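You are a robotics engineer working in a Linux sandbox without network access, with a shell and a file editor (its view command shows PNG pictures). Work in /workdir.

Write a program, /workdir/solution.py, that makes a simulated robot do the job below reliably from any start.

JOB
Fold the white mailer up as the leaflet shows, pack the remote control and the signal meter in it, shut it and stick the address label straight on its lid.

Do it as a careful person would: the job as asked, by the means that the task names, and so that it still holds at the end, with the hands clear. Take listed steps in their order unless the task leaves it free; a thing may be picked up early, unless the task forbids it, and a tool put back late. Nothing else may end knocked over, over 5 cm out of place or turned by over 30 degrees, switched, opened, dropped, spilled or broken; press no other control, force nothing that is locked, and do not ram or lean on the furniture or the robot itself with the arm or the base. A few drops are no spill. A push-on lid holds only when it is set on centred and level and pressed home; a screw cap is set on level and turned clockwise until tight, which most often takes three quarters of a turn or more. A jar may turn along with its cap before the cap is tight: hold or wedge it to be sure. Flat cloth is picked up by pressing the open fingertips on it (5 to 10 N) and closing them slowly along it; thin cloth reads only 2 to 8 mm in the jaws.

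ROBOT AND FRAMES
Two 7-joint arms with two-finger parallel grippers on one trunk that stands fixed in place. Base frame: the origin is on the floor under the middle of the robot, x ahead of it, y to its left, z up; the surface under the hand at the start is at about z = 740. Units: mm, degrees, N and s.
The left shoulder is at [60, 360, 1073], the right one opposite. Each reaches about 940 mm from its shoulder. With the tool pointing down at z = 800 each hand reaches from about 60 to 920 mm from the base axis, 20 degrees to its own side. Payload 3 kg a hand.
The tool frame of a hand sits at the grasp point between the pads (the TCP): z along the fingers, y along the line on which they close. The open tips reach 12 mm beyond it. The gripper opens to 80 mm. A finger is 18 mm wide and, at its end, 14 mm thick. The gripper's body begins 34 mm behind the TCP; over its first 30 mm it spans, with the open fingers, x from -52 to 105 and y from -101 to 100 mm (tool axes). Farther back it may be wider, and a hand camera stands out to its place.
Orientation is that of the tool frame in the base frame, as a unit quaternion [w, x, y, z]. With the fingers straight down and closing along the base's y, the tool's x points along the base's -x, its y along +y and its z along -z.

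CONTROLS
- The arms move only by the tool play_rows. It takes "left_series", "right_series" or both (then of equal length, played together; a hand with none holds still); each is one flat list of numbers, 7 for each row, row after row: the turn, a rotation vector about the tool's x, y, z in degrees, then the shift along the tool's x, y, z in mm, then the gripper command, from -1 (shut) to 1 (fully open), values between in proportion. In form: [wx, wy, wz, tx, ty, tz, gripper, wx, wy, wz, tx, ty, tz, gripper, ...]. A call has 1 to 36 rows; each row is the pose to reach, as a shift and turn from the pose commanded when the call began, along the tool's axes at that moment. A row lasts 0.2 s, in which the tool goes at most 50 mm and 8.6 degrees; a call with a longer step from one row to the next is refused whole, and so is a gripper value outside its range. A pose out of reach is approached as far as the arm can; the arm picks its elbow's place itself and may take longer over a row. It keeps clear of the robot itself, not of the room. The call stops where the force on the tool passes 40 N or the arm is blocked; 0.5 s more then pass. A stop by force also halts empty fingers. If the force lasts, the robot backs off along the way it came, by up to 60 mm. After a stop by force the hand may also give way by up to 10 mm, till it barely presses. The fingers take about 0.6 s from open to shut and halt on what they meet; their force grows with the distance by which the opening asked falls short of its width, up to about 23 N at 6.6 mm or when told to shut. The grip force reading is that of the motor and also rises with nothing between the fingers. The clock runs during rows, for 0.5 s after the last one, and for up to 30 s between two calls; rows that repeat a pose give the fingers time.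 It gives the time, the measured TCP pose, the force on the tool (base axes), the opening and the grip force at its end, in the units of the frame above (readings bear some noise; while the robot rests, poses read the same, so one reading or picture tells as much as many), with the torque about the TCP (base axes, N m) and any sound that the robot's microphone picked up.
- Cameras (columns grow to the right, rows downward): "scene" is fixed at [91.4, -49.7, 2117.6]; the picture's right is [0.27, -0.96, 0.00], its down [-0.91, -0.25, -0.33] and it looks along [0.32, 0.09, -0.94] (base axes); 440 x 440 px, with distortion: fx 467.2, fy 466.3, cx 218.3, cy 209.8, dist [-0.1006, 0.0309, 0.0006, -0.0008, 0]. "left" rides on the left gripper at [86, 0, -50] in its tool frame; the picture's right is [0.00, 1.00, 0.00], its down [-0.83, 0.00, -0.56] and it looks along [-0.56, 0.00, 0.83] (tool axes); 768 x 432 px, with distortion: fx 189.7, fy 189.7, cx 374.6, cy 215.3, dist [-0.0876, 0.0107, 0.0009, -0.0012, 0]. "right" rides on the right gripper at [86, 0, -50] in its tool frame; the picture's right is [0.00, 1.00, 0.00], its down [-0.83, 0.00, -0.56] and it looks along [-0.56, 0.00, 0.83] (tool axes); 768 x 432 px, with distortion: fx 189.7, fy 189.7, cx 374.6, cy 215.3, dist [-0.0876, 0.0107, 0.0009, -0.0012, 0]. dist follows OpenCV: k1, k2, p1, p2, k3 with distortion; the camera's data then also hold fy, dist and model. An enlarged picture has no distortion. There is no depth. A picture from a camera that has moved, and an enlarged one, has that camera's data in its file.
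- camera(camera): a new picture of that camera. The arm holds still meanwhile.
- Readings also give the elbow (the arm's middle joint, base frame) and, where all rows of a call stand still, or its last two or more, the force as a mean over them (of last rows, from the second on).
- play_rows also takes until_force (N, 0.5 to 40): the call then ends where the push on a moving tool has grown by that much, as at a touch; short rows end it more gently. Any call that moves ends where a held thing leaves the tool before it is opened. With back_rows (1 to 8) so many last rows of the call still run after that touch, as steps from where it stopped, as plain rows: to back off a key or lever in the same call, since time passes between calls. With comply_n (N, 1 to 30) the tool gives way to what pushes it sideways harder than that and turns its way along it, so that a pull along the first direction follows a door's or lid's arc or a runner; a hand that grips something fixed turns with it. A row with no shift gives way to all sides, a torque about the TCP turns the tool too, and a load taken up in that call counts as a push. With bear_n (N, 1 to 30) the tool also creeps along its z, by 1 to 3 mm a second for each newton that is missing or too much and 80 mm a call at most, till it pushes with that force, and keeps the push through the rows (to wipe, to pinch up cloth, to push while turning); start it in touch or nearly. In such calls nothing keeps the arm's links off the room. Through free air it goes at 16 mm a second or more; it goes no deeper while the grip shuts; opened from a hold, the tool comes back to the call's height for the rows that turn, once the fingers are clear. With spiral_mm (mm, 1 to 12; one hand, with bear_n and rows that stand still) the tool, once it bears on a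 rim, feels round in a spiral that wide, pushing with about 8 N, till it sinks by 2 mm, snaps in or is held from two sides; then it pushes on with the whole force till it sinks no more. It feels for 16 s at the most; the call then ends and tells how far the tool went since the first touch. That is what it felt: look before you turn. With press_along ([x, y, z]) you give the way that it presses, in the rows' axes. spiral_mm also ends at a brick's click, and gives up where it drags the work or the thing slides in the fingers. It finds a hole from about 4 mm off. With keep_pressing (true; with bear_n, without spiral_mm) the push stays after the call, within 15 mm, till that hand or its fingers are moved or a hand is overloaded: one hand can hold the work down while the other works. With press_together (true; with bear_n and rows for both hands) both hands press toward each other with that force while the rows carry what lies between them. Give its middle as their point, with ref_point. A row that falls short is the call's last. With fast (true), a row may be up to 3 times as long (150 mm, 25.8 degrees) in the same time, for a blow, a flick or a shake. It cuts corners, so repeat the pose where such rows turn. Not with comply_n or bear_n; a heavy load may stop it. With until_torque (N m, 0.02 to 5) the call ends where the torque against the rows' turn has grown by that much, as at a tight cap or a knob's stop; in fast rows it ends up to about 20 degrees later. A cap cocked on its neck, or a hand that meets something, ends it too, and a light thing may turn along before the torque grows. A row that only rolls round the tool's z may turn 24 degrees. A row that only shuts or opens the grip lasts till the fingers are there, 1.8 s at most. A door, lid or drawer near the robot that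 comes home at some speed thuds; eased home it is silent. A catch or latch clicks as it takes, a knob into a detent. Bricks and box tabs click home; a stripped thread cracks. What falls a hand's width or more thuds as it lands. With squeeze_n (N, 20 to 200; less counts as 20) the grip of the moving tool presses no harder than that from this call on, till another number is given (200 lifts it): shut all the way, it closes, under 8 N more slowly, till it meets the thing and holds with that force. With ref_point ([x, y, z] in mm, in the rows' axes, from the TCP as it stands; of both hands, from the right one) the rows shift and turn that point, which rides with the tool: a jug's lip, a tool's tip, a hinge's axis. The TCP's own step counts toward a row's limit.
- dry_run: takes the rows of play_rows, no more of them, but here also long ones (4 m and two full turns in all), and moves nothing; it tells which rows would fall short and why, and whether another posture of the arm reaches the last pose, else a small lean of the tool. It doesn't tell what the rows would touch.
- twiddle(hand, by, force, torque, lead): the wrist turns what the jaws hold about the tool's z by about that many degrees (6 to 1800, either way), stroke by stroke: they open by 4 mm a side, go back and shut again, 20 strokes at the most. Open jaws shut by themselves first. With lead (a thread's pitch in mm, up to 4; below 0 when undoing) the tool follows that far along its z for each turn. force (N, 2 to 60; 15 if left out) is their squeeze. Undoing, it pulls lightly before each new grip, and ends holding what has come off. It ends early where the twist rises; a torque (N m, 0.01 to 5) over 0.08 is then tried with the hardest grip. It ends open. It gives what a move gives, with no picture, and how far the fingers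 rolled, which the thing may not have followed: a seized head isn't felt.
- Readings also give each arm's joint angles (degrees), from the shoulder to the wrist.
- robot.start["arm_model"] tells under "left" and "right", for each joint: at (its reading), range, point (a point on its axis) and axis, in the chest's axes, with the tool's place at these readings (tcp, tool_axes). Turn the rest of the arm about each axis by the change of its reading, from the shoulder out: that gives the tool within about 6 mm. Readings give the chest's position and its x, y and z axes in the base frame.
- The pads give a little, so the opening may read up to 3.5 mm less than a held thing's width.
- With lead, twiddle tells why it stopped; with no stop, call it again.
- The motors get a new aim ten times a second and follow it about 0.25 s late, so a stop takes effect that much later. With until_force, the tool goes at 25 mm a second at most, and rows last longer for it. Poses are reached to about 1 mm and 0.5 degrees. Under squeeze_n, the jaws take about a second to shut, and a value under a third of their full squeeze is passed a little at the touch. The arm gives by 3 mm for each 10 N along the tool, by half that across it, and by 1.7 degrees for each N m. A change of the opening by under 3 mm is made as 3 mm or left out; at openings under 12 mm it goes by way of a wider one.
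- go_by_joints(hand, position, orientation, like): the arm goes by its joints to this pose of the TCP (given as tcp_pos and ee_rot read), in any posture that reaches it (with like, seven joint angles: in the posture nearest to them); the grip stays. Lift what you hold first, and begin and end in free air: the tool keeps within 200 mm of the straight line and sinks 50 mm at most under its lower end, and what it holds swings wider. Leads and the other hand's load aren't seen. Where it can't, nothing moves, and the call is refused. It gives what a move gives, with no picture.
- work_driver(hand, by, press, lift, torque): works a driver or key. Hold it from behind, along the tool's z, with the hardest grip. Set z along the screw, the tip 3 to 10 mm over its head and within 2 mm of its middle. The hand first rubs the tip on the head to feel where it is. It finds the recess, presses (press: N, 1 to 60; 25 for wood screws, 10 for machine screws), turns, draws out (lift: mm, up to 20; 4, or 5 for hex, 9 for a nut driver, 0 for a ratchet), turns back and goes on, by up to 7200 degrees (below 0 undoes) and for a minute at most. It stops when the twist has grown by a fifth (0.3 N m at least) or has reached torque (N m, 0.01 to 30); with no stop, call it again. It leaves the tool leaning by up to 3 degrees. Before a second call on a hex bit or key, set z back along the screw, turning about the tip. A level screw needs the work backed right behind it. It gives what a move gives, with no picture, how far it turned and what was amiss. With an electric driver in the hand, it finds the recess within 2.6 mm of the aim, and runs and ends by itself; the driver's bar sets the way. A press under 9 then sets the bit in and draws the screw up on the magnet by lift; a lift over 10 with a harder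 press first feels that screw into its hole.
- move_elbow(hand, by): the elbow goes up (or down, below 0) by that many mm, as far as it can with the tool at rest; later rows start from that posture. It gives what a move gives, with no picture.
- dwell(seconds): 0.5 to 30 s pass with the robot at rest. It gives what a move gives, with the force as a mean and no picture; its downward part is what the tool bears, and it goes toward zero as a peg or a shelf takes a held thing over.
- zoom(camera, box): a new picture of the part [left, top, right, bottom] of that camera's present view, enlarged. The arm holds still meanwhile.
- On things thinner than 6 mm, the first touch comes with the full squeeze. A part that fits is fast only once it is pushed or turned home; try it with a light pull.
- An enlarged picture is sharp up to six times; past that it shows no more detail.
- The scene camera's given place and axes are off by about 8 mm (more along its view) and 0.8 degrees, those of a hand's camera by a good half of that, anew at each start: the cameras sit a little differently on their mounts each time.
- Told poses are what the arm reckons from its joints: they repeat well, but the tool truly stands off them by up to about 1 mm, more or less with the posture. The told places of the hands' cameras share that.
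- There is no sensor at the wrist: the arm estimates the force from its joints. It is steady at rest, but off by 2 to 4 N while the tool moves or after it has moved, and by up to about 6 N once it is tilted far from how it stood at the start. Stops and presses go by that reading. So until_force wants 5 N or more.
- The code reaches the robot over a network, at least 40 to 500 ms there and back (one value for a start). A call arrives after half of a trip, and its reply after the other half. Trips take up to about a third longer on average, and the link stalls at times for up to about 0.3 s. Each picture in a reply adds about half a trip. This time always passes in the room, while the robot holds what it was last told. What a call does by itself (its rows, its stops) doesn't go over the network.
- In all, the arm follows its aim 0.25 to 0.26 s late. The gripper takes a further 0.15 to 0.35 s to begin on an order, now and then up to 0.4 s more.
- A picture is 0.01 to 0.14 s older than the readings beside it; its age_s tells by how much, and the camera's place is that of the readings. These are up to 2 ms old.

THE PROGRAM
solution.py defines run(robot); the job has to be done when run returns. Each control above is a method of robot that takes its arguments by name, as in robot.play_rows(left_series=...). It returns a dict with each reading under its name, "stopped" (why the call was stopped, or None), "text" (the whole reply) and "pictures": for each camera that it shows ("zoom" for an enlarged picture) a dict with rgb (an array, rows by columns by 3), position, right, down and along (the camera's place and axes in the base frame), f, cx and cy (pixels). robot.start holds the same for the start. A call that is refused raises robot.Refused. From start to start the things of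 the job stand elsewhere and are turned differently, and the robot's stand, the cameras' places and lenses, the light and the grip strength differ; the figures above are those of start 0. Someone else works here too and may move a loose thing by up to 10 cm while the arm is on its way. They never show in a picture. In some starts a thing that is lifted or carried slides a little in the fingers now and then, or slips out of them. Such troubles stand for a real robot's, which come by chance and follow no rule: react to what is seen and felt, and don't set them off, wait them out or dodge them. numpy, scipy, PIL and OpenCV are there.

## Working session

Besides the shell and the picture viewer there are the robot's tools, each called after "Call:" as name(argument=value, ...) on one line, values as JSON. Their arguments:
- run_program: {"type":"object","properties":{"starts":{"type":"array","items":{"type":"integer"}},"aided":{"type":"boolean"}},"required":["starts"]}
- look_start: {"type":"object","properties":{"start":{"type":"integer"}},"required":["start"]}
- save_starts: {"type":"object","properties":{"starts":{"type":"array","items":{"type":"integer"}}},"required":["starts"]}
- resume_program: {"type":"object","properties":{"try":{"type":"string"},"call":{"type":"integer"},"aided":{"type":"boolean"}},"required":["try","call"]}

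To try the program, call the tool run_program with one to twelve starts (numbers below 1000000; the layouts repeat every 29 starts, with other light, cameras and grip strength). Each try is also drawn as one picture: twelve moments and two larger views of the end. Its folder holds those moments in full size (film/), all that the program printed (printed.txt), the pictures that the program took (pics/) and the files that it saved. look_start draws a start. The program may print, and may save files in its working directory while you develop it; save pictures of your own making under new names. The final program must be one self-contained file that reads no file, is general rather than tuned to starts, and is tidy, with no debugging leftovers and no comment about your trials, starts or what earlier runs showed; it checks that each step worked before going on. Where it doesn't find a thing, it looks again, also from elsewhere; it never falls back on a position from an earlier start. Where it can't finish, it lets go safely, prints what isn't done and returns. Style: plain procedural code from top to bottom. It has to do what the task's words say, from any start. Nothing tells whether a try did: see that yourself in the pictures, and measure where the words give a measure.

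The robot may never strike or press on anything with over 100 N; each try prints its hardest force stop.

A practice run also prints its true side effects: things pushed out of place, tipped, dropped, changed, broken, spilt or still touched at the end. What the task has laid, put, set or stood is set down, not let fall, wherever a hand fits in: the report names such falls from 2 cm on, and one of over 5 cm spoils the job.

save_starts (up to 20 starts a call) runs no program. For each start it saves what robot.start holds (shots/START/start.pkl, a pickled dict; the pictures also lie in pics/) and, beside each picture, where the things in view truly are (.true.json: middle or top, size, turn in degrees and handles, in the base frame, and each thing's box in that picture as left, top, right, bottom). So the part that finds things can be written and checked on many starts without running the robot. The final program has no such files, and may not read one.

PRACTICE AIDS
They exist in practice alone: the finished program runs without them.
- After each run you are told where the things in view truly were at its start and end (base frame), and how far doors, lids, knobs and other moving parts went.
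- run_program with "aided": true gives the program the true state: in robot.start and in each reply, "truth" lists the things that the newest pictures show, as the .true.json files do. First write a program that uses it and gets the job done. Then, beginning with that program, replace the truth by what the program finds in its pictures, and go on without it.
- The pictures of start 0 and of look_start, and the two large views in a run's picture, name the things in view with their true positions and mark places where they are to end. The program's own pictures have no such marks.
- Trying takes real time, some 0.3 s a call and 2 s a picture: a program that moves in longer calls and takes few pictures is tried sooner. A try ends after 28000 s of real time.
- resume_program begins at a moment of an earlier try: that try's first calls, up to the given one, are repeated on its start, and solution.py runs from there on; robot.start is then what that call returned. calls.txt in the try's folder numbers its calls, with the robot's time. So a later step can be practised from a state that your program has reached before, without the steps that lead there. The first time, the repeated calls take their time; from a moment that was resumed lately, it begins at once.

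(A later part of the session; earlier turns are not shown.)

```bash
cd /workdir && ls && wc -l src/*.py && cat src/a_core.py
```

```text
dev
geo.py
mk.sh
pics
runs
shots
solution.py
src
start0
  202 src/a_core.py
  403 src/b_vision.py
   95 src/c_look.py
  139 src/d_plan.py
  314 src/e_fold.py
  190 src/f_pack.py
  201 src/g_label.py
   89 src/h_run.py
 1633 total
"""Fold the white mailer, pack the remote control and the signal meter, shut it and stick the label on.

Lengths are in mm and angles in degrees. The mailer's own frame has its origin on the table under the middle
of the floor panel: u runs to the right, v toward the lid and z up. Azimuths count from u toward v.
"""
import cv2
import numpy as np
from scipy.spatial.transform import Rotation

HANDS = ("left", "right")
SIDE = {"left": -1, "right": 1}
OTHER = {"left": "right", "right": "left"}
TABLE = 740.0
DOWN = np.diag([-1.0, 1.0, -1.0])
TIP = (0, 0, 12)
CAMERA = (86, 0, -50)
ITEMS = ("remote", "meter")

arm = {}    # the robot, its last reply, and the pose and opening asked of each hand
world = {}  # what has been measured: places, hinge angles, camera mounts, colours


class Trouble(Exception):
    """A step did not go as planned."""


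# ---------------------------------------------------------------- geometry

def turn(axis, degrees):
    return cv2.Rodrigues(np.radians(degrees) * np.array(axis, float))[0]


def spin(degrees):
    return turn((0, 0, 1), degrees)


def unit(degrees):
    return np.array([np.cos(np.radians(degrees)), np.sin(np.radians(degrees))])


def wrap(degrees, period=360):
    return (degrees + period / 2) % period - period / 2


def rectangle(u0, u1, v0, v1):
    return np.array([(u0, v0), (u1, v0), (u1, v1), (u0, v1)], float)


def place(name):
    return np.array([world[name, "x"], world[name, "y"], world[name, "yaw"]])


def set_place(name, where):
    world[name, "x"], world[name, "y"], world[name, "yaw"] = map(float, where)


def laid(outline, where):
    """An outline carried from a thing's own frame to its place on the table."""
    return np.asarray(outline, float) @ spin(where[2])[:2, :2].T + where[:2]


def point(u, v, z, where=None):
    x, y, yaw = place("box") if where is None else where
    return np.array([x, y, TABLE]) + spin(yaw) @ (u, v, z)


def along_box(vector):
    return np.asarray(vector, float) @ spin(world["box", "yaw"])


def tool(camera, tilt=0, toward=0, where=None):
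    """Fingers down with the camera at an azimuth, then the tips swung by tilt toward another azimuth."""
    yaw = world["box", "yaw"] if where is None else where[2]
    return spin(yaw) @ turn((*unit(toward - 90), 0), tilt) @ spin(camera - 180) @ DOWN


def leaning(camera, lean):
    return tool(camera, lean, camera + 180)


def at(u, v, z, axes, opening=0, spot=TIP, where=None):
    """The pose that brings a spot of the tool to a point of the mailer's frame."""
    return point(u, v, z, where) - axes @ np.array(spot, float), axes, opening


def lowest_at(u, v, z, axes, opening=0, across=0):
    """The pose that brings the lowest line of the rounded fingertips to a point."""
    return at(u, v, z + 3, axes, opening, (6 * np.clip(-20 * axes[2, 0], -1, 1), across, 9))


def mirrored(hand, azimuth):
    return azimuth if hand == "right" else 180 - azimuth


# ---------------------------------------------------------------- motion

def measured(hand):
    w, x, y, z = arm["reply"][hand + "_ee_rot"]
    return np.array(arm["reply"][hand + "_tcp_pos"], float), Rotation.from_quat([x, y, z, w]).as_matrix()


def tip(hand):
    position, axes = measured(hand)
    return along_box(position + axes @ TIP - point(0, 0, 0))


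def force(hand):
    return along_box(arm["reply"][hand + "_wrist_force"])


def width(hand):
    return arm["reply"][hand + "_width"]


def rows_along(hand, way, mm, degrees):
    position, axes, _ = arm[hand]
    rows = []
    for goal, goal_axes, opening in way:
        swing = Rotation.from_matrix(axes.T @ goal_axes).as_rotvec(degrees=True)
        count = int(max(1, np.ceil(np.linalg.norm(goal - position) / mm), np.ceil(np.linalg.norm(swing) / degrees)))
        for part in np.arange(1, count + 1) / count:
            rows.append((position + (goal - position) * part, axes @ turn(swing, part), opening))
        position, axes = goal, goal_axes
    return rows


def move(ways, mm=40, degrees=8, slack=12, **options):
    """Play one list of poses (position, axes, opening) for each hand, at most mm and degrees a row."""
    rows = {hand: rows_along(hand, way, mm, degrees) for hand, way in ways.items()}
    count = max(map(len, rows.values()))
    for first in range(0, count, 36):
        batch = {hand: [mine[min(k, len(mine) - 1)] for k in range(first, min(first + 36, count))]
                 for hand, mine in rows.items()}
        series = {}
        for hand, mine in batch.items():
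            start, start_axes, _ = arm[hand]
            series[hand + "_series"] = [float(number) for position, axes, opening in mine for number in (
                *Rotation.from_matrix(start_axes.T @ axes).as_rotvec(degrees=True),
                *((position - start) @ start_axes), np.clip(opening / 40 - 1, -1, 1))]
        reply = arm["reply"] = arm["robot"].play_rows(**series, **options)
        arm["clicks"] += "click" in str(reply.get("heard"))
        stop = reply["stopped"]
        for hand, mine in batch.items():
            arm[hand] = (*measured(hand), mine[-1][2]) if stop or "bear_n" in options else mine[-1]
        if stop and ("left the tool" in stop or "until_force" in options):
            return False
        if stop:
            raise Trouble("a move was stopped: " + stop)
        for hand in batch:
            if np.linalg.norm(measured(hand)[0] - arm[hand][0]) > slack:
                raise Trouble(f"the {hand} hand fell short of its aim")
    return True


def go(hand, *way, **options):
    return move({hand: way}, **options)


def shifted(hand, by=(0, 0, 0), opening=None):
    position, axes, asked = arm[hand]
    return position + by, axes, asked if opening is None else opening


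def jaws(hand, opening, rows=4, **options):
    go(hand, *[shifted(hand, opening=opening)] * rows, **options)
    return width(hand)


def wait(seconds):
    arm["reply"] = arm["robot"].dwell(seconds=seconds)


def bear(hand, newtons, by=(0, 0, 0), rows=6):
    """Press straight down and keep the push while the other hand works."""
    down = [float(number) for number in -arm[hand][1][2]]
    go(hand, *[shifted(hand, by)] * rows, bear_n=newtons, keep_pressing=True, press_along=down)


def lift_off(hand, by=20):
    pose = shifted(hand, (0, 0, by))
    go(hand, pose, pose, mm=15, slack=99)
    arm[hand] = (*measured(hand), pose[2])


def natural_joints(hand, position, axes):
    bearing = SIDE[hand] * np.degrees(np.arctan2(position[1] + SIDE[hand] * 360, position[0] - 60))
    camera = wrap(SIDE[hand] * np.degrees(np.arctan2(axes[1, 0], axes[0, 0])) + 90) + 90
    return [bearing, -10, 0, 145, 0, 40, bearing - camera]


def travel(hand, pose, joints=None):
    """Go through free air by the joints, into the given posture or one with the elbow up."""
    position, axes, opening = pose
    x, y, z, w = Rotation.from_matrix(axes).as_quat()
    like = natural_joints(hand, position, axes) if joints is None else joints
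    arm["reply"] = arm["robot"].go_by_joints(
        hand=hand, position=position.tolist(), orientation=[float(w), float(x), float(y), float(z)],
        like=[float(angle) for angle in like])
    if arm["reply"]["stopped"]:
        arm[hand] = (*measured(hand), arm[hand][2])
        raise Trouble("a move was stopped: " + arm["reply"]["stopped"])
    arm[hand] = (position, axes, arm[hand][2])
```

```bash
cd /workdir && cat src/b_vision.py
```

```text
# ---------------------------------------------------------------- shapes

def both_halves(half):
    return np.array(half + [(-u, v) for u, v in half[::-1]], float)


EAR = np.array([(92.3, 54.7), (135, 54.7), (139, 58.5), (139, 92.5), (114, 107), (92.3, 108.3)])
WING = np.array([(84.5, 113), (92, 114), (100, 117.5), (108, 123.5), (116, 131.5), (124, 142), (133, 155),
                 (133, 185.5), (84.5, 203)])
INNER = np.array([(161.8, -48.7), (217, -45.5), (217, -9), (220, -9), (220, 9), (217, 9), (217, 45.5), (161.8, 48.7)])

# Each panel of the blank: the panel it hangs on, the azimuth and distance of its crease, and its outline.
PANELS = {
    "floor": (None, 0, 0, rectangle(-95.8, 95.8, -51.5, 51.5)),
    "front": ("floor", -90, 51.5, both_halves([(92.3, -51.5), (92.3, -110.5), (10.5, -110.5), (6, -102)])),
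    "back": ("floor", 90, 51.5, rectangle(-92.3, 92.3, 51.5, 110.5)),
    "lid": ("back", 90, 110.5, rectangle(-84.5, 84.5, 110.5, 210.1)),
    "tuck": ("lid", 90, 210.1, both_halves([(79, 210.1), (79, 240.5), (76, 251.5), (68, 259.5), (57, 262.5)])),
}
for side, sign in SIDE.items():
    outward = 90 - 90 * sign
    PANELS[side + " wing"] = ("lid", outward, 84.5, WING * (sign, 1))
    PANELS[side + " front ear"] = ("front", outward, 92.3, EAR * (sign, -1))
    PANELS[side + " back ear"] = ("back", outward, 92.3, EAR * (sign, 1))
    PANELS[side + " outer"] = ("floor", outward, 95.8, rectangle(95.8, 154.8, -52.6, 52.6) * (sign, 1))
    PANELS[side + " top"] = (side + " outer", outward, 154.8, rectangle(154.8, 161.8, -52.6, 52.6) * (sign, 1))
    PANELS[side + " inner"] = (side + " top", outward, 161.8, INNER * (sign, 1))

# Length along u and v, and the heights of the underside and the top, of the other things.
SIZES = {"remote": (132, 40, 0, 16), "meter": (90, 50, 0, 17), "label": (60, 84, 75, 75), "leaflet": (420, 0, 0, 0)}

# Weights of red, green and blue, each as a multiple of the table's, that set a thing off from what is round it.
COLOURS = {"box": (-1.4, 0, 1), "remote": (-2, 0, 0), "meter": (0, 1, -1), "label": (0, 1, 0)}


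def plates(name):
    """A thing as flat plates: name -> (axes, origin, outline, half thickness)."""
    axes = spin(world[name, "yaw"])
    if name != "box":
        length, breadth, low, high = SIZES[name]
        origin = point(0, 0, (low + high) / 2 + world.get((name, "rise"), 0), place(name))
        axes = axes @ turn((1, 0, 0), world.get((name, "roll"), 0)) @ turn((0, 1, 0), world.get((name, "pitch"), 0))
        return {name: (axes, origin, rectangle(-length / 2, length / 2, -breadth / 2, breadth / 2), (high - low) / 2)}
    found = {}
    for panel, (parent, azimuth, distance, outline) in PANELS.items():
        if parent is None:
            found[panel] = (axes, point(0, 0, 1.5), outline, 1.5)
            continue
        parent_axes, origin = found[parent][:2]
        crease = np.append(distance * unit(azimuth), 0)
        fold = turn((*unit(azimuth - 90), 0), world[panel])
        found[panel] = (parent_axes @ fold, origin + parent_axes @ (crease - fold @ crease), outline, 1.5)
    return found


def rim(outline, spacing=5):
    """Points along an outline, and the direction out of it at each."""
    ahead = np.roll(outline, -1, axis=0)
    sense = np.sign(np.sum(outline[:, 0] * ahead[:, 1] - outline[:, 1] * ahead[:, 0]))
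    points, normals = [], []
    for start, step in zip(outline, ahead - outline):
        length = np.linalg.norm(step)
        count = int(length // spacing)
        for k in range(count):
            points.append([*(start + step * (k + 0.5) / count), 0])
            normals.append([sense * step[1] / length, -sense * step[0] / length, 0])
    return np.array(points), np.array(normals)


# ---------------------------------------------------------------- pictures

def as_view(hand, picture):
    """A hand camera's picture, with the tool's axes and its colours as multiples of the table's."""
    axes = measured(hand)[1]
    view = dict(picture, hand=hand, tool=axes,
                lens=axes.T @ np.array([picture["right"], picture["down"], picture["along"]]).T)
    if (hand, "wood") not in world:
        grid = np.stack(np.meshgrid(np.arange(380, 700, 4.0), np.arange(-400, 450, 4.0), [TABLE]), -1)[:, :, 0]
        colours = sample(picture["rgb"], project(view, grid))[in_sight(view, grid)] + 1.0
        warmth = colours[:, 0] / colours[:, 2]
        world[hand, "wood"] = np.median(colours[warmth > np.percentile(warmth, 55)], axis=0)
    view["tones"] = (picture["rgb"] / world[hand, "wood"]).astype(np.float32)
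    return view


def rays(view, points):
    mount = [world[view["hand"], k] for k in range(6)]
    return ((points - view["position"]) @ view["tool"] - mount[:3]) @ turn(mount[3:], 1) @ view["lens"]


def project(view, points):
    ray = rays(view, points)
    depth = np.maximum(ray[..., 2], 0.3 * np.hypot(ray[..., 0], ray[..., 1]) + 1e-6)
    x, y = ray[..., 0] / depth, ray[..., 1] / depth
    if "dist" in view:
        k1, k2, p1, p2, k3 = view["dist"]
        square = x * x + y * y
        scale = 1 + square * (k1 + square * (k2 + square * k3))
        x, y = (x * scale + 2 * p1 * x * y + p2 * (square + 2 * x * x),
                y * scale + 2 * p2 * x * y + p1 * (square + 2 * y * y))
    return np.stack([view["cx"] + view["f"] * x, view["cy"] + view.get("fy", view["f"]) * y], -1)


def in_sight(view, points):
    """Which points lie inside the picture, and clear of the hand's own body and open fingers."""
    x, y, z = np.moveaxis(rays(view, points), -1, 0)
    pixels = project(view, points)
    inside = np.all((pixels > 2) & (pixels < np.array(view["rgb"].shape[1::-1]) - 3), axis=-1)
    fingers = (y > 0.27 * z) & (abs(x) > 0.33 * z) & (abs(x) < 0.55 * z + y)
    return inside & (z > 0.33 * np.hypot(x, y)) & (y < 0.72 * z) & ~fingers


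def sample(image, pixels):
    return cv2.remap(image, pixels.astype(np.float32), None, cv2.INTER_LINEAR, borderMode=cv2.BORDER_REPLICATE)


def wide_view(hand):
    world[hand, "lens"] = as_view(hand, arm["robot"].camera(camera=hand)["pictures"][hand])
    return world[hand, "lens"]


def corners(shape):
    return np.vstack([origin + outline @ axes[:, :2].T + face * half * axes[:, 2]
                      for axes, origin, outline, half in shape.values() for face in (-1, 1)])


def silhouette(view, shape, scale=1.0):
    """The pixels that a shape covers."""
    mask = np.zeros([int(size * scale) for size in view["rgb"].shape[:2]], np.uint8)
    for axes, origin, outline, half in shape.values():
        faces = origin + outline @ axes[:, :2].T + np.array([-half, half])[:, None, None] * axes[:, 2]
        pixels = np.int32(((project(view, faces) + 0.5) * scale - 0.5) * 16)
        cv2.fillConvexPoly(mask, cv2.convexHull(pixels.reshape(-1, 2)), 1, shift=4)
    return mask


def outline_marks(view, shape):
    """Points of a shape that lie on its silhouette: plate, place in the plate, pixel, way out, pixels a mm."""
    mask = silhouette(view, shape)
    marks = []
    for name, (axes, origin, outline, half) in shape.items():
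        points, normals = rim(outline)
        middle = origin + points @ axes.T
        pixels = project(view, middle)
        run = project(view, middle + np.cross(normals, (0, 0, 1)) @ axes.T) - pixels
        out = run[:, ::-1] * (1, -1) / (np.linalg.norm(run, axis=1, keepdims=True) + 1e-9)
        out *= np.sign(np.sum(out * (project(view, middle + normals @ axes.T) - pixels), axis=1, keepdims=True))
        points[:, 2] = half * np.sign(np.sum(out * (project(view, middle + axes[:, 2]) - pixels), axis=1))
        edge = origin + points @ axes.T
        pixels = project(view, edge)
        scale = view["f"] / np.linalg.norm(edge - view["position"], axis=1)
        beyond = pixels[:, None] + out[:, None] * (1.5 + scale[:, None, None] * np.array([[0.5], [3.0]]))
        free = (sample(mask, np.round(beyond)).max(axis=1) == 0) & in_sight(view, edge)
        marks += [(name, *mark) for mark in zip(points[free], pixels[free], out[free], scale[free])]
    return [np.array(column) for column in zip(*marks)]


def edge_offsets(image, pixels, out, scale, reach):
    """How far out from each mark, in mm, the image falls most steeply, and by how much it falls there."""
    steps = np.linspace(-1, 1, 41) * (reach * scale[:, None] + 2.5)
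    sideways = out[:, None, ::-1] * (1, -1) * scale[:, None, None]
    line = pixels[:, None] + steps[..., None] * out[:, None]
    fall = sum(sample(image, line + k * sideways - out[:, None]) - sample(image, line + k * sideways + out[:, None])
               for k in (-1.5, 0, 1.5)) / 3
    best = np.argmax((fall * np.exp(-np.linspace(-0.8, 0.8, 41) ** 2))[:, 3:-3], axis=1) + 3
    rows = np.arange(len(best))
    near = best[:, None] + np.arange(-3, 4)
    weight = np.maximum(fall[rows[:, None], near] - 0.7 * fall[rows, best][:, None], 0) + 1e-9
    return np.sum(weight * steps[rows[:, None], near], axis=1) / weight.sum(axis=1) / scale, fall[rows, best]


def fit_edges(views, name, spread, reaches=(10, 6, 4, 2.5, 1.5, 1.5)):
    """Adjust the entries of world named in spread till the thing's outline lies on the edges in the views.

    Returns, for each plate, how many of its marks were looked for and how many lay on an edge.
    """
    keys = list(spread)
    before, sigma = np.array([world[key] for key in keys]), np.array([spread[key] for key in keys], float)
    images = [cv2.GaussianBlur(view["tones"] @ np.float32(COLOURS[name]), (0, 0), 0.8) for view in views]
    tally = {}
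    for reach in reaches:
        shape = plates(name)
        seen = [(view, marks, *edge_offsets(image, *marks[2:], reach))
                for view, image in zip(views, images) if (marks := outline_marks(view, shape))]
        if not seen:
            return {}
        offsets, falls = (np.concatenate([entry[k] for entry in seen]) for k in (2, 3))
        slopes = []
        for key in keys:
            world[key] += 0.1
            shape = plates(name)
            slope = []
            for view, (owners, points, pixels, out, scale), _, _ in seen:
                moved = np.empty_like(points)
                for plate, (axes, origin, _, _) in shape.items():
                    moved[owners == plate] = origin + points[owners == plate] @ axes.T
                slope.append(np.sum((project(view, moved) - pixels) * out, axis=1) / scale / 0.1)
            slopes.append(np.concatenate(slope))
            world[key] -= 0.1
        slopes = np.array(slopes).T
        now, step = np.array([world[key] for key in keys]), np.zeros(len(keys))
        for tolerance in np.array([1, 0.6, 0.4, 0.3]) * max(reach, 2):
            weight = np.clip(falls / 0.2 - 0.4, 0, 1) / (1 + ((offsets - slopes @ step) / tolerance) ** 2) ** 2
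            step = np.linalg.solve(slopes.T * weight @ slopes + np.diag(sigma ** -2),
                                   slopes.T * weight @ offsets + (before - now) / sigma ** 2)
        world.update(zip(keys, now + step))
        owners = np.concatenate([entry[1][0] for entry in seen])
        good = (abs(offsets - slopes @ step) < 1.5) & (falls > 0.12)
        tally = {plate: (np.sum(owners == plate), np.sum(good[owners == plate])) for plate in shape}
    return tally


def share(tally, *names):
    """The share of the marks of these plates, or of all, that lay on an edge."""
    sought, found = np.sum([(0, 0)] + [tally[name] for name in names or tally if name in tally], axis=0)
    return found / max(sought, 5)


def loose(name, mm, degrees):
    return {(name, "x"): mm, (name, "y"): mm, (name, "yaw"): degrees}


# ---------------------------------------------------------------- finding things on the table

CELL = 4.0
GRID = np.stack(np.meshgrid(np.arange(60, 1160, CELL), np.arange(-760, 840, CELL), indexing="ij"), -1)


def cells(points):
    """Column and row of the table's map for points (x, y)."""
    return ((np.asarray(points)[..., :2] - GRID[0, 0]) / CELL)[..., ::-1]


def likeness(tones, kind):
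    """From 0 to 1: how much each pixel looks like a kind of surface."""
    red, green, blue = np.moveaxis(tones + 0.02, -1, 0)
    grey = np.clip(np.log(blue / red) / 0.2 - 1.25, 0, 1)
    if kind == "card":
        return grey * np.clip(green / 0.4 - 3, 0, 1)
    if kind == "dark":
        return grey * np.clip(5 - red / 0.2, 0, 1)
    if kind == "yellow":
        return np.clip(np.log(green / blue) / 0.2 - 1.3, 0, 1)
    if kind == "wood":
        return np.clip(3 - np.maximum(abs(np.log(blue / red)), 2 * abs(np.log(green / red))) / 0.12, 0, 1)
    return grey


def table_map(views, kind, height):
    """A map of a level plane above the table: the mean likeness in the views that show it, one half where none does."""
    points = np.dstack([GRID, np.full(GRID.shape[:2], TABLE + height)])
    total, weight = np.full(GRID.shape[:2], 0.5e-6), 1e-6
    for view in views:
        steepness = (view["position"][2] - TABLE) / np.linalg.norm(points - view["position"], axis=-1)
        trust = in_sight(view, points) * steepness ** 4
        total += trust * likeness(sample(view["tones"], project(view, points)), kind)
        weight += trust
    return np.float32(total / weight)


def stencil(outlines, yaw, grow=0, radius=300):
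    """Outlines turned by yaw and grown by some mm, drawn round the middle of a square of map cells."""
    size = int(radius / CELL)
    mask = np.zeros((2 * size + 1, 2 * size + 1), np.uint8)
    for outline in outlines:
        cv2.fillPoly(mask, [np.int32((laid(outline, (0, 0, yaw))[:, ::-1] / CELL + size) * 16)], 1, shift=4)
    if grow:
        mask = cv2.distanceTransform(1 - mask, cv2.DIST_L2, 5) <= grow / CELL
    return np.float32(mask)


def best_match(terms, yaws, radius, allowed=True):
    """The place where the sum of some terms (map, weight, outlines, rim's breadth or 0 for the inside) is highest."""
    best = (-np.inf, None)
    for yaw in yaws:
        score = 0
        for image, weight, outlines, breadth in terms:
            mask = stencil(outlines, yaw, radius=radius)
            if breadth:
                mask = stencil(outlines, yaw, breadth, radius) - mask
            score = score + weight * cv2.filter2D(image, -1, mask / mask.sum())
        score = np.where(allowed, score, -np.inf)
        cell = np.unravel_index(np.argmax(score), score.shape)
        if score[cell] > best[0]:
            best = (score[cell], (*GRID[cell], yaw))
    return best


BLANK = [panel[3] for panel in PANELS.values()]
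FEEDER = rectangle(-60, 60, -20, 100)
LEAFLET = rectangle(-210, 210, 0, 195)


def footprint(name):
    length, breadth = SIZES[name][:2]
    return {"label": FEEDER, "leaflet": LEAFLET}.get(name, rectangle(-length / 2, length / 2, -breadth / 2, breadth / 2))


def covered(outlines, where, grow=0):
    """The cells of the map that some outlines cover at a place."""
    mask = np.zeros(GRID.shape[:2], np.uint8)
    for outline in outlines:
        cv2.fillPoly(mask, [np.int32(cells(laid(outline, where)) * 16)], 1, shift=4)
    return cv2.distanceTransform(1 - mask, cv2.DIST_L2, 5) <= grow / CELL


def find_table(views):
    """Note the two ends of the wooden top, and its front edge: the step that the views show at the same place."""
    wood = np.mean(table_map(views, "wood", 0)[abs(GRID[:, 0, 0] - 700) < 160], axis=0)
    gain, across = np.cumsum(wood - 0.3), GRID[0, :, 1]
    world["ends"] = (across[np.argmin(gain[across < 0])], across[np.argmax(gain)])
    near = GRID[GRID[:, 0, 0] < 520][:, abs(across - np.mean(world["ends"])) < 450]
    points = np.dstack([near, np.full(near.shape[:2], TABLE)])
    total, count = 0, 0.5
    for view in views:
        shade = np.log(sample(view["tones"], project(view, points))[..., 2] + 0.1)
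        step = np.zeros_like(shade)
        step[2:-2] = abs(shade[4:] - shade[:-4])
        seen = in_sight(view, points) & in_sight(view, points - (12, 0, 0))
        rows = seen.mean(axis=1) > 0.4
        total = total + rows * np.sqrt([np.median(row[known]) if known.any() else 0 for row, known in zip(step, seen)])
        count = count + rows
    world["edge"] = near[np.argmax(total / count), 0, 0]


def on_table(margin=0):
    return ((GRID[..., 0] > world["edge"] + margin) & (GRID[..., 0] < world["edge"] + 660 - margin)
            & (GRID[..., 1] > world["ends"][0] + margin) & (GRID[..., 1] < world["ends"][1] - margin))


def plan_view():
    """The outlines of the mailer's panels from above, in its own frame, as it is folded now."""
    outlines = []
    for axes, origin, outline, _ in plates("box").values():
        outlines.append(along_box(origin + outline @ axes[:, :2].T - point(0, 0, 0))[:, :2])
    return outlines


def find(views, name, near=None):
    """Search the views for a thing, anywhere or near a point, and note its place. Tells whether it was there."""
    allowed = on_table(-20)
    if near is not None:
        allowed = allowed & (np.linalg.norm(GRID - near[:2], axis=-1) < 170)
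    if name == "box":
        card = table_map(views, "card", corners(plates("box"))[:, 2].mean() - TABLE)
        terms = [(card, 1, plan_view(), 0), (card, -1, plan_view(), 24)]
        yaws, radius, enough = range(-180, 180, 5), 320, 0.5
    elif name == "leaflet":
        paper = table_map(views, "grey", 0) * ~covered(plan_view(), place("box"), 6)
        foot, beside = rectangle(-215, 215, 0, 40), rectangle(222, 260, 0, 40)
        terms = [(paper, 1, [foot], 0), (paper, -1, [-foot], 0), (paper, -0.3, [beside, beside * (-1, 1)], 0),
                 (table_map(views, "card", 0), 0.3, [foot + (0, 60)], 0)]
        yaws, radius, enough = range(-120, -59, 2), 280, 0.7
    elif name == "label":
        card, dark = table_map(views, "card", 75), table_map(views, "dark", 75)
        sheet, beside = rectangle(-30, 30, -42, 42), rectangle(36, 52, -10, 90)
        terms = [(card, 1, [sheet], 0), (card, -1, [sheet], 12),
                 (dark, 1, [beside, beside * (-1, 1), rectangle(-36, 36, 50, 90)], 0)]
        yaws, radius, enough = range(-180, 180, 5), 120, 1.2
    else:
        own, body = table_map(views, "dark" if name == "remote" else "yellow", 14), [footprint(name)]
        terms = [(own, 1, body, 0), (own, -1, body, 20)]
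        yaws, radius, enough = range(-90, 90, 5), 100, 0.5 if name == "remote" else 0.3
        if ("label", "x") in world:
            allowed = allowed & ~covered([FEEDER], place("label"), 20)
    score, where = best_match(terms, yaws, radius, allowed)
    world[name, "score"] = score
    if score > enough:
        set_place(name, where)
    return score > enough


def close_view(hand, name, margin=30):
    """An enlarged picture of a thing, from where the hand is."""
    position, axes = measured(hand)
    lens = dict(world[hand, "lens"], position=position + axes @ CAMERA, tool=axes)
    points = corners(plates(name))
    pixels = project(lens, points)
    border = margin * lens["f"] / np.linalg.norm(points - lens["position"], axis=1).min()
    size = np.array(lens["rgb"].shape[1::-1])
    low = np.clip(pixels.min(axis=0) - border, 0, size - 60)
    high = np.clip(pixels.max(axis=0) + border, low + 60, size)
    box = [int(number) for number in (*low, *high)]
    return as_view(hand, arm["robot"].zoom(camera=hand, box=box)["pictures"]["zoom"])


def search_hinges(views, hinges):
    """Set each hinge in turn to the angle at which the mailer best covers the card in the views."""
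    scores = []
    for view in views:
        size = tuple(int(length * 0.25) for length in view["rgb"].shape[1::-1])
        grey = cv2.resize(likeness(view["tones"], "grey"), size, interpolation=cv2.INTER_AREA)
        area = (np.linalg.norm(view["position"] - point(0, 0, 0)) / (0.25 * view["f"])) ** 2
        scores.append((2 * grey - 1) * area)
    for hinge, angles in hinges.items():
        expected, totals = world[hinge], []
        for world[hinge] in angles:
            shape = plates("box")
            totals.append(sum(np.sum(score * silhouette(view, shape, 0.25)) for view, score in zip(views, scores))
                          - 4 * abs(world[hinge] - expected))
        world[hinge] = float(angles[np.argmax(totals)])
```

```bash
cd /workdir && cat src/c_look.py src/d_plan.py
```

```text
# ---------------------------------------------------------------- looking

def rise(height=200):
    """Take both hands straight up to a height above the table."""
    ways = {hand: [shifted(hand, (0, 0, TABLE + height - arm[hand][0][2]))]
            for hand in HANDS if arm[hand][0][2] < TABLE + height - 5}
    if ways:
        move(ways, slack=60)


def bring_hands(poses):
    """Take both hands through free air to two poses, the one whose way is clearer first."""
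    rise()
    room = {hand: np.linalg.norm(poses[hand][0][:2] - arm[OTHER[hand]][0][:2]) for hand in HANDS}
    for hand in sorted(HANDS, key=room.get, reverse=True):
        travel(hand, poses[hand])
    move({hand: [poses[hand]] * 3 for hand in HANDS})


def overhead(camera=270, tilt=15, u=130, v=-35, z=330):
    """Poses that hold the two cameras left and right above the middle of the mailer."""
    points = corners(plates("box"))
    where = (*(points.min(axis=0) + points.max(axis=0))[:2] / 2, -90)
    return {hand: at(SIDE[hand] * u, v, z, tool(mirrored(hand, camera), tilt, 270, where), 80, CAMERA, where)
            for hand in HANDS}


def look(**hinges):
    """Measure the mailer from above. Hinges that may stand anywhere are given with the angles to try."""
    bring_hands(overhead())
    hinges = {name.replace("_", " "): angles for name, angles in hinges.items()}
    spread = {name: 20 if name in hinges else 3 for name in PANELS if name != "floor"}
    before = dict(world)
    for attempt in range(3):
        if attempt:
            world.update(before)
            if attempt == 2:
                bring_hands(overhead(z=420))
            if not find([wide_view(hand) for hand in HANDS], "box", place("box") if attempt == 1 else None):
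                continue
            move({hand: [pose] for hand, pose in overhead().items()})
        views = [close_view(hand, "box") for hand in HANDS]
        fit_edges(views, "box", loose("box", 20, 10), (20, 12, 6))
        search_hinges(views, hinges)
        tally = fit_edges(views, "box", {**loose("box", 10, 5), **spread}, (6, 4, 2.5, 1.5, 1.5))
        if share(tally) > 0.55:
            return tally
    raise Trouble("the mailer was not found")


def calibrate():
    """Find how the hand cameras sit on their mounts, from pictures of the flat blank taken from three sides."""
    mounts = {(hand, k): 4 if k < 3 else 0.5 for hand in HANDS for k in range(6)}
    for _ in range(3):
        views = []
        for poses in (overhead(), overhead(0, 0, 250, 0, 260), overhead(90, 0, 130, 130, 290), overhead(z=270)):
            move({hand: [pose] for hand, pose in poses.items()})
            views += [close_view(hand, "box") for hand in HANDS]
        world.update(dict.fromkeys(mounts, 0.0))
        fit_edges(views, "box", {**loose("box", 30, 10), **mounts}, (20, 14, 10, 6, 4, 2.5, 1.5))
        if min(share(fit_edges([view], "box", loose("box", 0.01, 0.01), (2,))) for view in views) > 0.6:
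            return
        world.update(dict.fromkeys(mounts, 0.0))
        find([wide_view(hand) for hand in HANDS], "box")
    raise Trouble("the flat mailer could not be measured")


def survey():
    """Find the table and everything on it."""
    views, names = [], ("box", "leaflet", "label", *ITEMS)
    for x, apart, z in ((440, 200, 400), (540, 330, 370), (360, 140, 450)):
        where = (x, 30, -90)
        move({hand: [at(SIDE[hand] * apart, 0, z, tool(270, 15, 270, where), 80, CAMERA, where)] for hand in HANDS})
        views += [wide_view(hand) for hand in HANDS]
        find_table(views)
        if all(find(views, name) for name in names):
            break
    else:
        raise Trouble("not all of the things were found")
    calibrate()
    find_table(views)
    for name in names[1:]:
        find(views, name, place(name))


def relocate(hand, name):
    """Measure a loose thing from where the hand is. Tells how far it lay from where it was last seen."""
    before = place(name)
    view = wide_view(hand)
    if not find([view], name, before):
        return np.inf
    fit_edges([close_view(hand, name)], name, loose(name, 10, 8))
    return np.linalg.norm(place(name)[:2] - before[:2]) + abs(wrap(place(name)[2] - before[2], 180))


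# ---------------------------------------------------------------- room to work

# The room that the card and the hands take in each stage: rectangles of the mailer's frame and their lowest height.
SIDES = (rectangle(-222, 222, -55, 55), 0)
ZONES = {
    "flaps": [SIDES, (rectangle(-140, 140, -145, 200), 0), (rectangle(-80, 80, 200, 265), 0),
              (rectangle(-175, 175, 155, 185), 0), (rectangle(0, 110, 180, 372), 31), (rectangle(-260, 260, 60, 222), 46)],
    "ears": [SIDES, (rectangle(-140, 140, -60, 212), 0), (rectangle(-80, 80, 212, 236), 40),
             (rectangle(-286, 286, -104, 104), 48), (rectangle(-245, 245, -195, 195), 70)],
    "lid": [(rectangle(-110, 110, -60, 160), 0), (rectangle(-245, 110, 0, 262), 25), (rectangle(-200, 140, -170, 0), 30)],
}
for side, sign in SIDE.items():
    ZONES[side] = [SIDES, (rectangle(-100, 100, 0, 180), 45), (rectangle(0, 256, -45, -15) * (sign, 1), 0),
                   (rectangle(0, 343, -63, 23) * (sign, 1), 46), (rectangle(-200, 255, -160, 80) * (sign, 1), 57)]

# Points on the body of a hand, its camera and its wrist, in the tool's frame.
HAND = np.array([(x, y, z) for x in (-31, 31) for y in range(-102, 103, 17) for z in (-34, -100)]
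                + [(x, y, -160) for x in (-45, 45) for y in (-45, 45)]
                + [(-52, 17, -46), (-52, -17, -46), (68, 0, -57), (86, 12, -45), (86, -12, -45), (105, 0, -68)], float)


def heights(names):
    """How high some things stand over each cell of the map, with a margin round them."""
    top = np.full(GRID.shape[:2], -1.0)
    for name in names:
        if name == "box":
            for panel, plate in plates("box").items():
                points = corners({panel: plate})
                hull = cv2.convexHull(np.float32(points[:, :2]))[:, 0]
                top = np.where(covered([hull], (0, 0, 0), 6), np.maximum(top, points[:, 2].max() - TABLE + 1), top)
            continue
        height = SIZES[name][3] + 5
        if name == "leaflet":
            height = np.clip(((GRID - place(name)[:2]) @ unit(world[name, "yaw"] + 90) + 10) * 1.54, 3, 275)
        top = np.where(covered([footprint(name)], place(name), 10), np.maximum(top, height), top)
    return top


def under(image, points):
    """The values of a map under points (x, y)."""
    column, row = np.moveaxis(np.round(cells(points)).astype(int), -1, 0)
    return image[np.clip(row, 0, image.shape[0] - 1), np.clip(column, 0, image.shape[1] - 1)]


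def collides(top, pose):
    position, axes, opening = pose
    fingers = [(x, y * (opening / 2 + 13), 12) for x in (-9, 9) for y in (-1, 1)]
    points = position + np.vstack([HAND, fingers]) @ axes.T
    return np.any(np.maximum(under(top, points), -5) > points[:, 2] - TABLE)


def within_reach(hand, pose):
    distance = np.hypot(pose[0][0] - 60, pose[0][1] + SIDE[hand] * 360)
    return 270 < distance < 820 and -195 < natural_joints(hand, *pose[:2])[6] < 105


def filled(zone):
    """Points (u, v, z) that fill a zone."""
    blocks = []
    for outline, z in zone:
        (u0, v0), (u1, v1) = outline.min(axis=0), outline.max(axis=0)
        grid = np.meshgrid(np.linspace(u0, u1, int((u1 - u0) / 25) + 2), np.linspace(v0, v1, int((v1 - v0) / 25) + 2), [z])
        blocks.append(np.stack(grid, -1).reshape(-1, 3))
    return np.vstack(blocks)


def loose_items():
    return [name for name in ITEMS if name not in world["packed"]]


def work_place(stage, start):
    """The best place for a stage of the folding, with the lid away from the robot; the start if that will do."""
    points = filled(ZONES[stage])
    fixed, others = heights(("label", "leaflet")), [heights([name]) for name in loose_items()]
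    nearest = max(world["edge"] + 75, {"flaps": 310, "ears": 425}.get(stage, 400))
    liked = 500 if stage == "lid" else 450
    grid = np.stack(np.meshgrid(np.arange(nearest + 3, 640, 8), np.arange(-120, 240, 8)), -1).reshape(-1, 2)
    options = [(grid, yaw, 25 + abs(yaw + 90) * 4) for yaw in (-100, -90, -80)]
    if abs(wrap(start[2] + 90)) < 12 and start[0] > nearest - 4:
        options.append((start[None, :2], start[2], max(0, abs(wrap(start[2] + 90)) - 3) * 4))
    best = (np.inf, None)
    for middles, yaw, cost in options:
        spots = middles[:, None] + laid(points[:, :2], (0, 0, yaw))
        cost = (cost + 0.25 * abs(middles[:, 0] - liked) + 0.004 * middles[:, 1] ** 2
                + 0.05 * np.linalg.norm(middles - start[:2], axis=1)
                + 150 * np.sum(under(fixed, spots) > points[:, 2], axis=1)
                + sum(45 * np.any(under(top, spots) > points[:, 2], axis=1) for top in others))
        if cost.min() < best[0]:
            best = (cost.min(), np.array([*middles[np.argmin(cost)], yaw]))
    return best[1]


def between(start, goal, about=(0, 0)):
    """Places at small steps from one to another, with a point of the mailer going in a straight line."""
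    first, last = laid(about, start), laid(about, goal)
    count = int(max(np.linalg.norm(last - first) / 12, abs(goal[2] - start[2]) / 3)) + 1
    yaws = np.linspace(start[2], goal[2], count + 1)[1:]
    middles = np.linspace(first, last, count + 1)[1:]
    return [np.array([*(middle - np.array(about) @ np.array([unit(yaw), unit(yaw + 90)])), yaw])
            for middle, yaw in zip(middles, yaws)]


def slide_path(start, goal):
    """A way for the flat blank that keeps clear of things: slide to a free spot, turn there, slide to the goal."""
    middle = (0, 45)
    outline = np.vstack([rim(panel, 14)[0][:, :2] for panel in BLANK if np.ptp(panel, axis=0).min() > 14])
    gaps = [cv2.distanceTransform(np.uint8(~covered([footprint(name)], place(name))), cv2.DIST_L2, 5) * CELL
            for name in ("label", "leaflet", *loose_items())]
    short = wrap(goal[2] - start[2])
    best = (np.inf, None)
    for swing in (short, short - np.sign(short) * 360)[:1 + (abs(short) > 120)]:
        end = np.array([*goal[:2], start[2] + swing])
        paths = [between(start, end, middle)]
        for x in np.arange(max(world["edge"] + 110, 380), world["leaflet", "x"] - 180, 25):
            for y in range(-100, 230, 30):
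                first, second = (np.array([*((x, y) - laid(middle, (0, 0, yaw))), yaw]) for yaw in (start[2], end[2]))
                paths.append(between(start, first) + between(first, second, middle) + between(second, end))
        for path in paths:
            steps = np.array(path)
            cosine, sine = unit(steps[:, 2])[..., None]
            spots = steps[:, None, :2] + np.stack([cosine * outline[:, 0] - sine * outline[:, 1],
                                                   sine * outline[:, 0] + cosine * outline[:, 1]], -1)
            room = [under(gap, spots).min(axis=1) for gap in gaps]
            cost = (len(path) + sum(np.sum(np.maximum(0, 16 - gap) ** 2) / 8 for gap in room[:2])
                    + sum(25 * (gap.min() < 10) for gap in room[2:]))
            if cost < best[0]:
                best = (cost, path)
    return best[1]


def room_taken(stage, where, path=()):
    """The cells that have to be free of loose things for a stage and for the way to it."""
    low = [outline for outline, z in ZONES[stage] if z < 25]
    taken = covered(low, where, 10)
    for step in path:
        taken |= covered(plan_view(), step, 8)
    return taken
```

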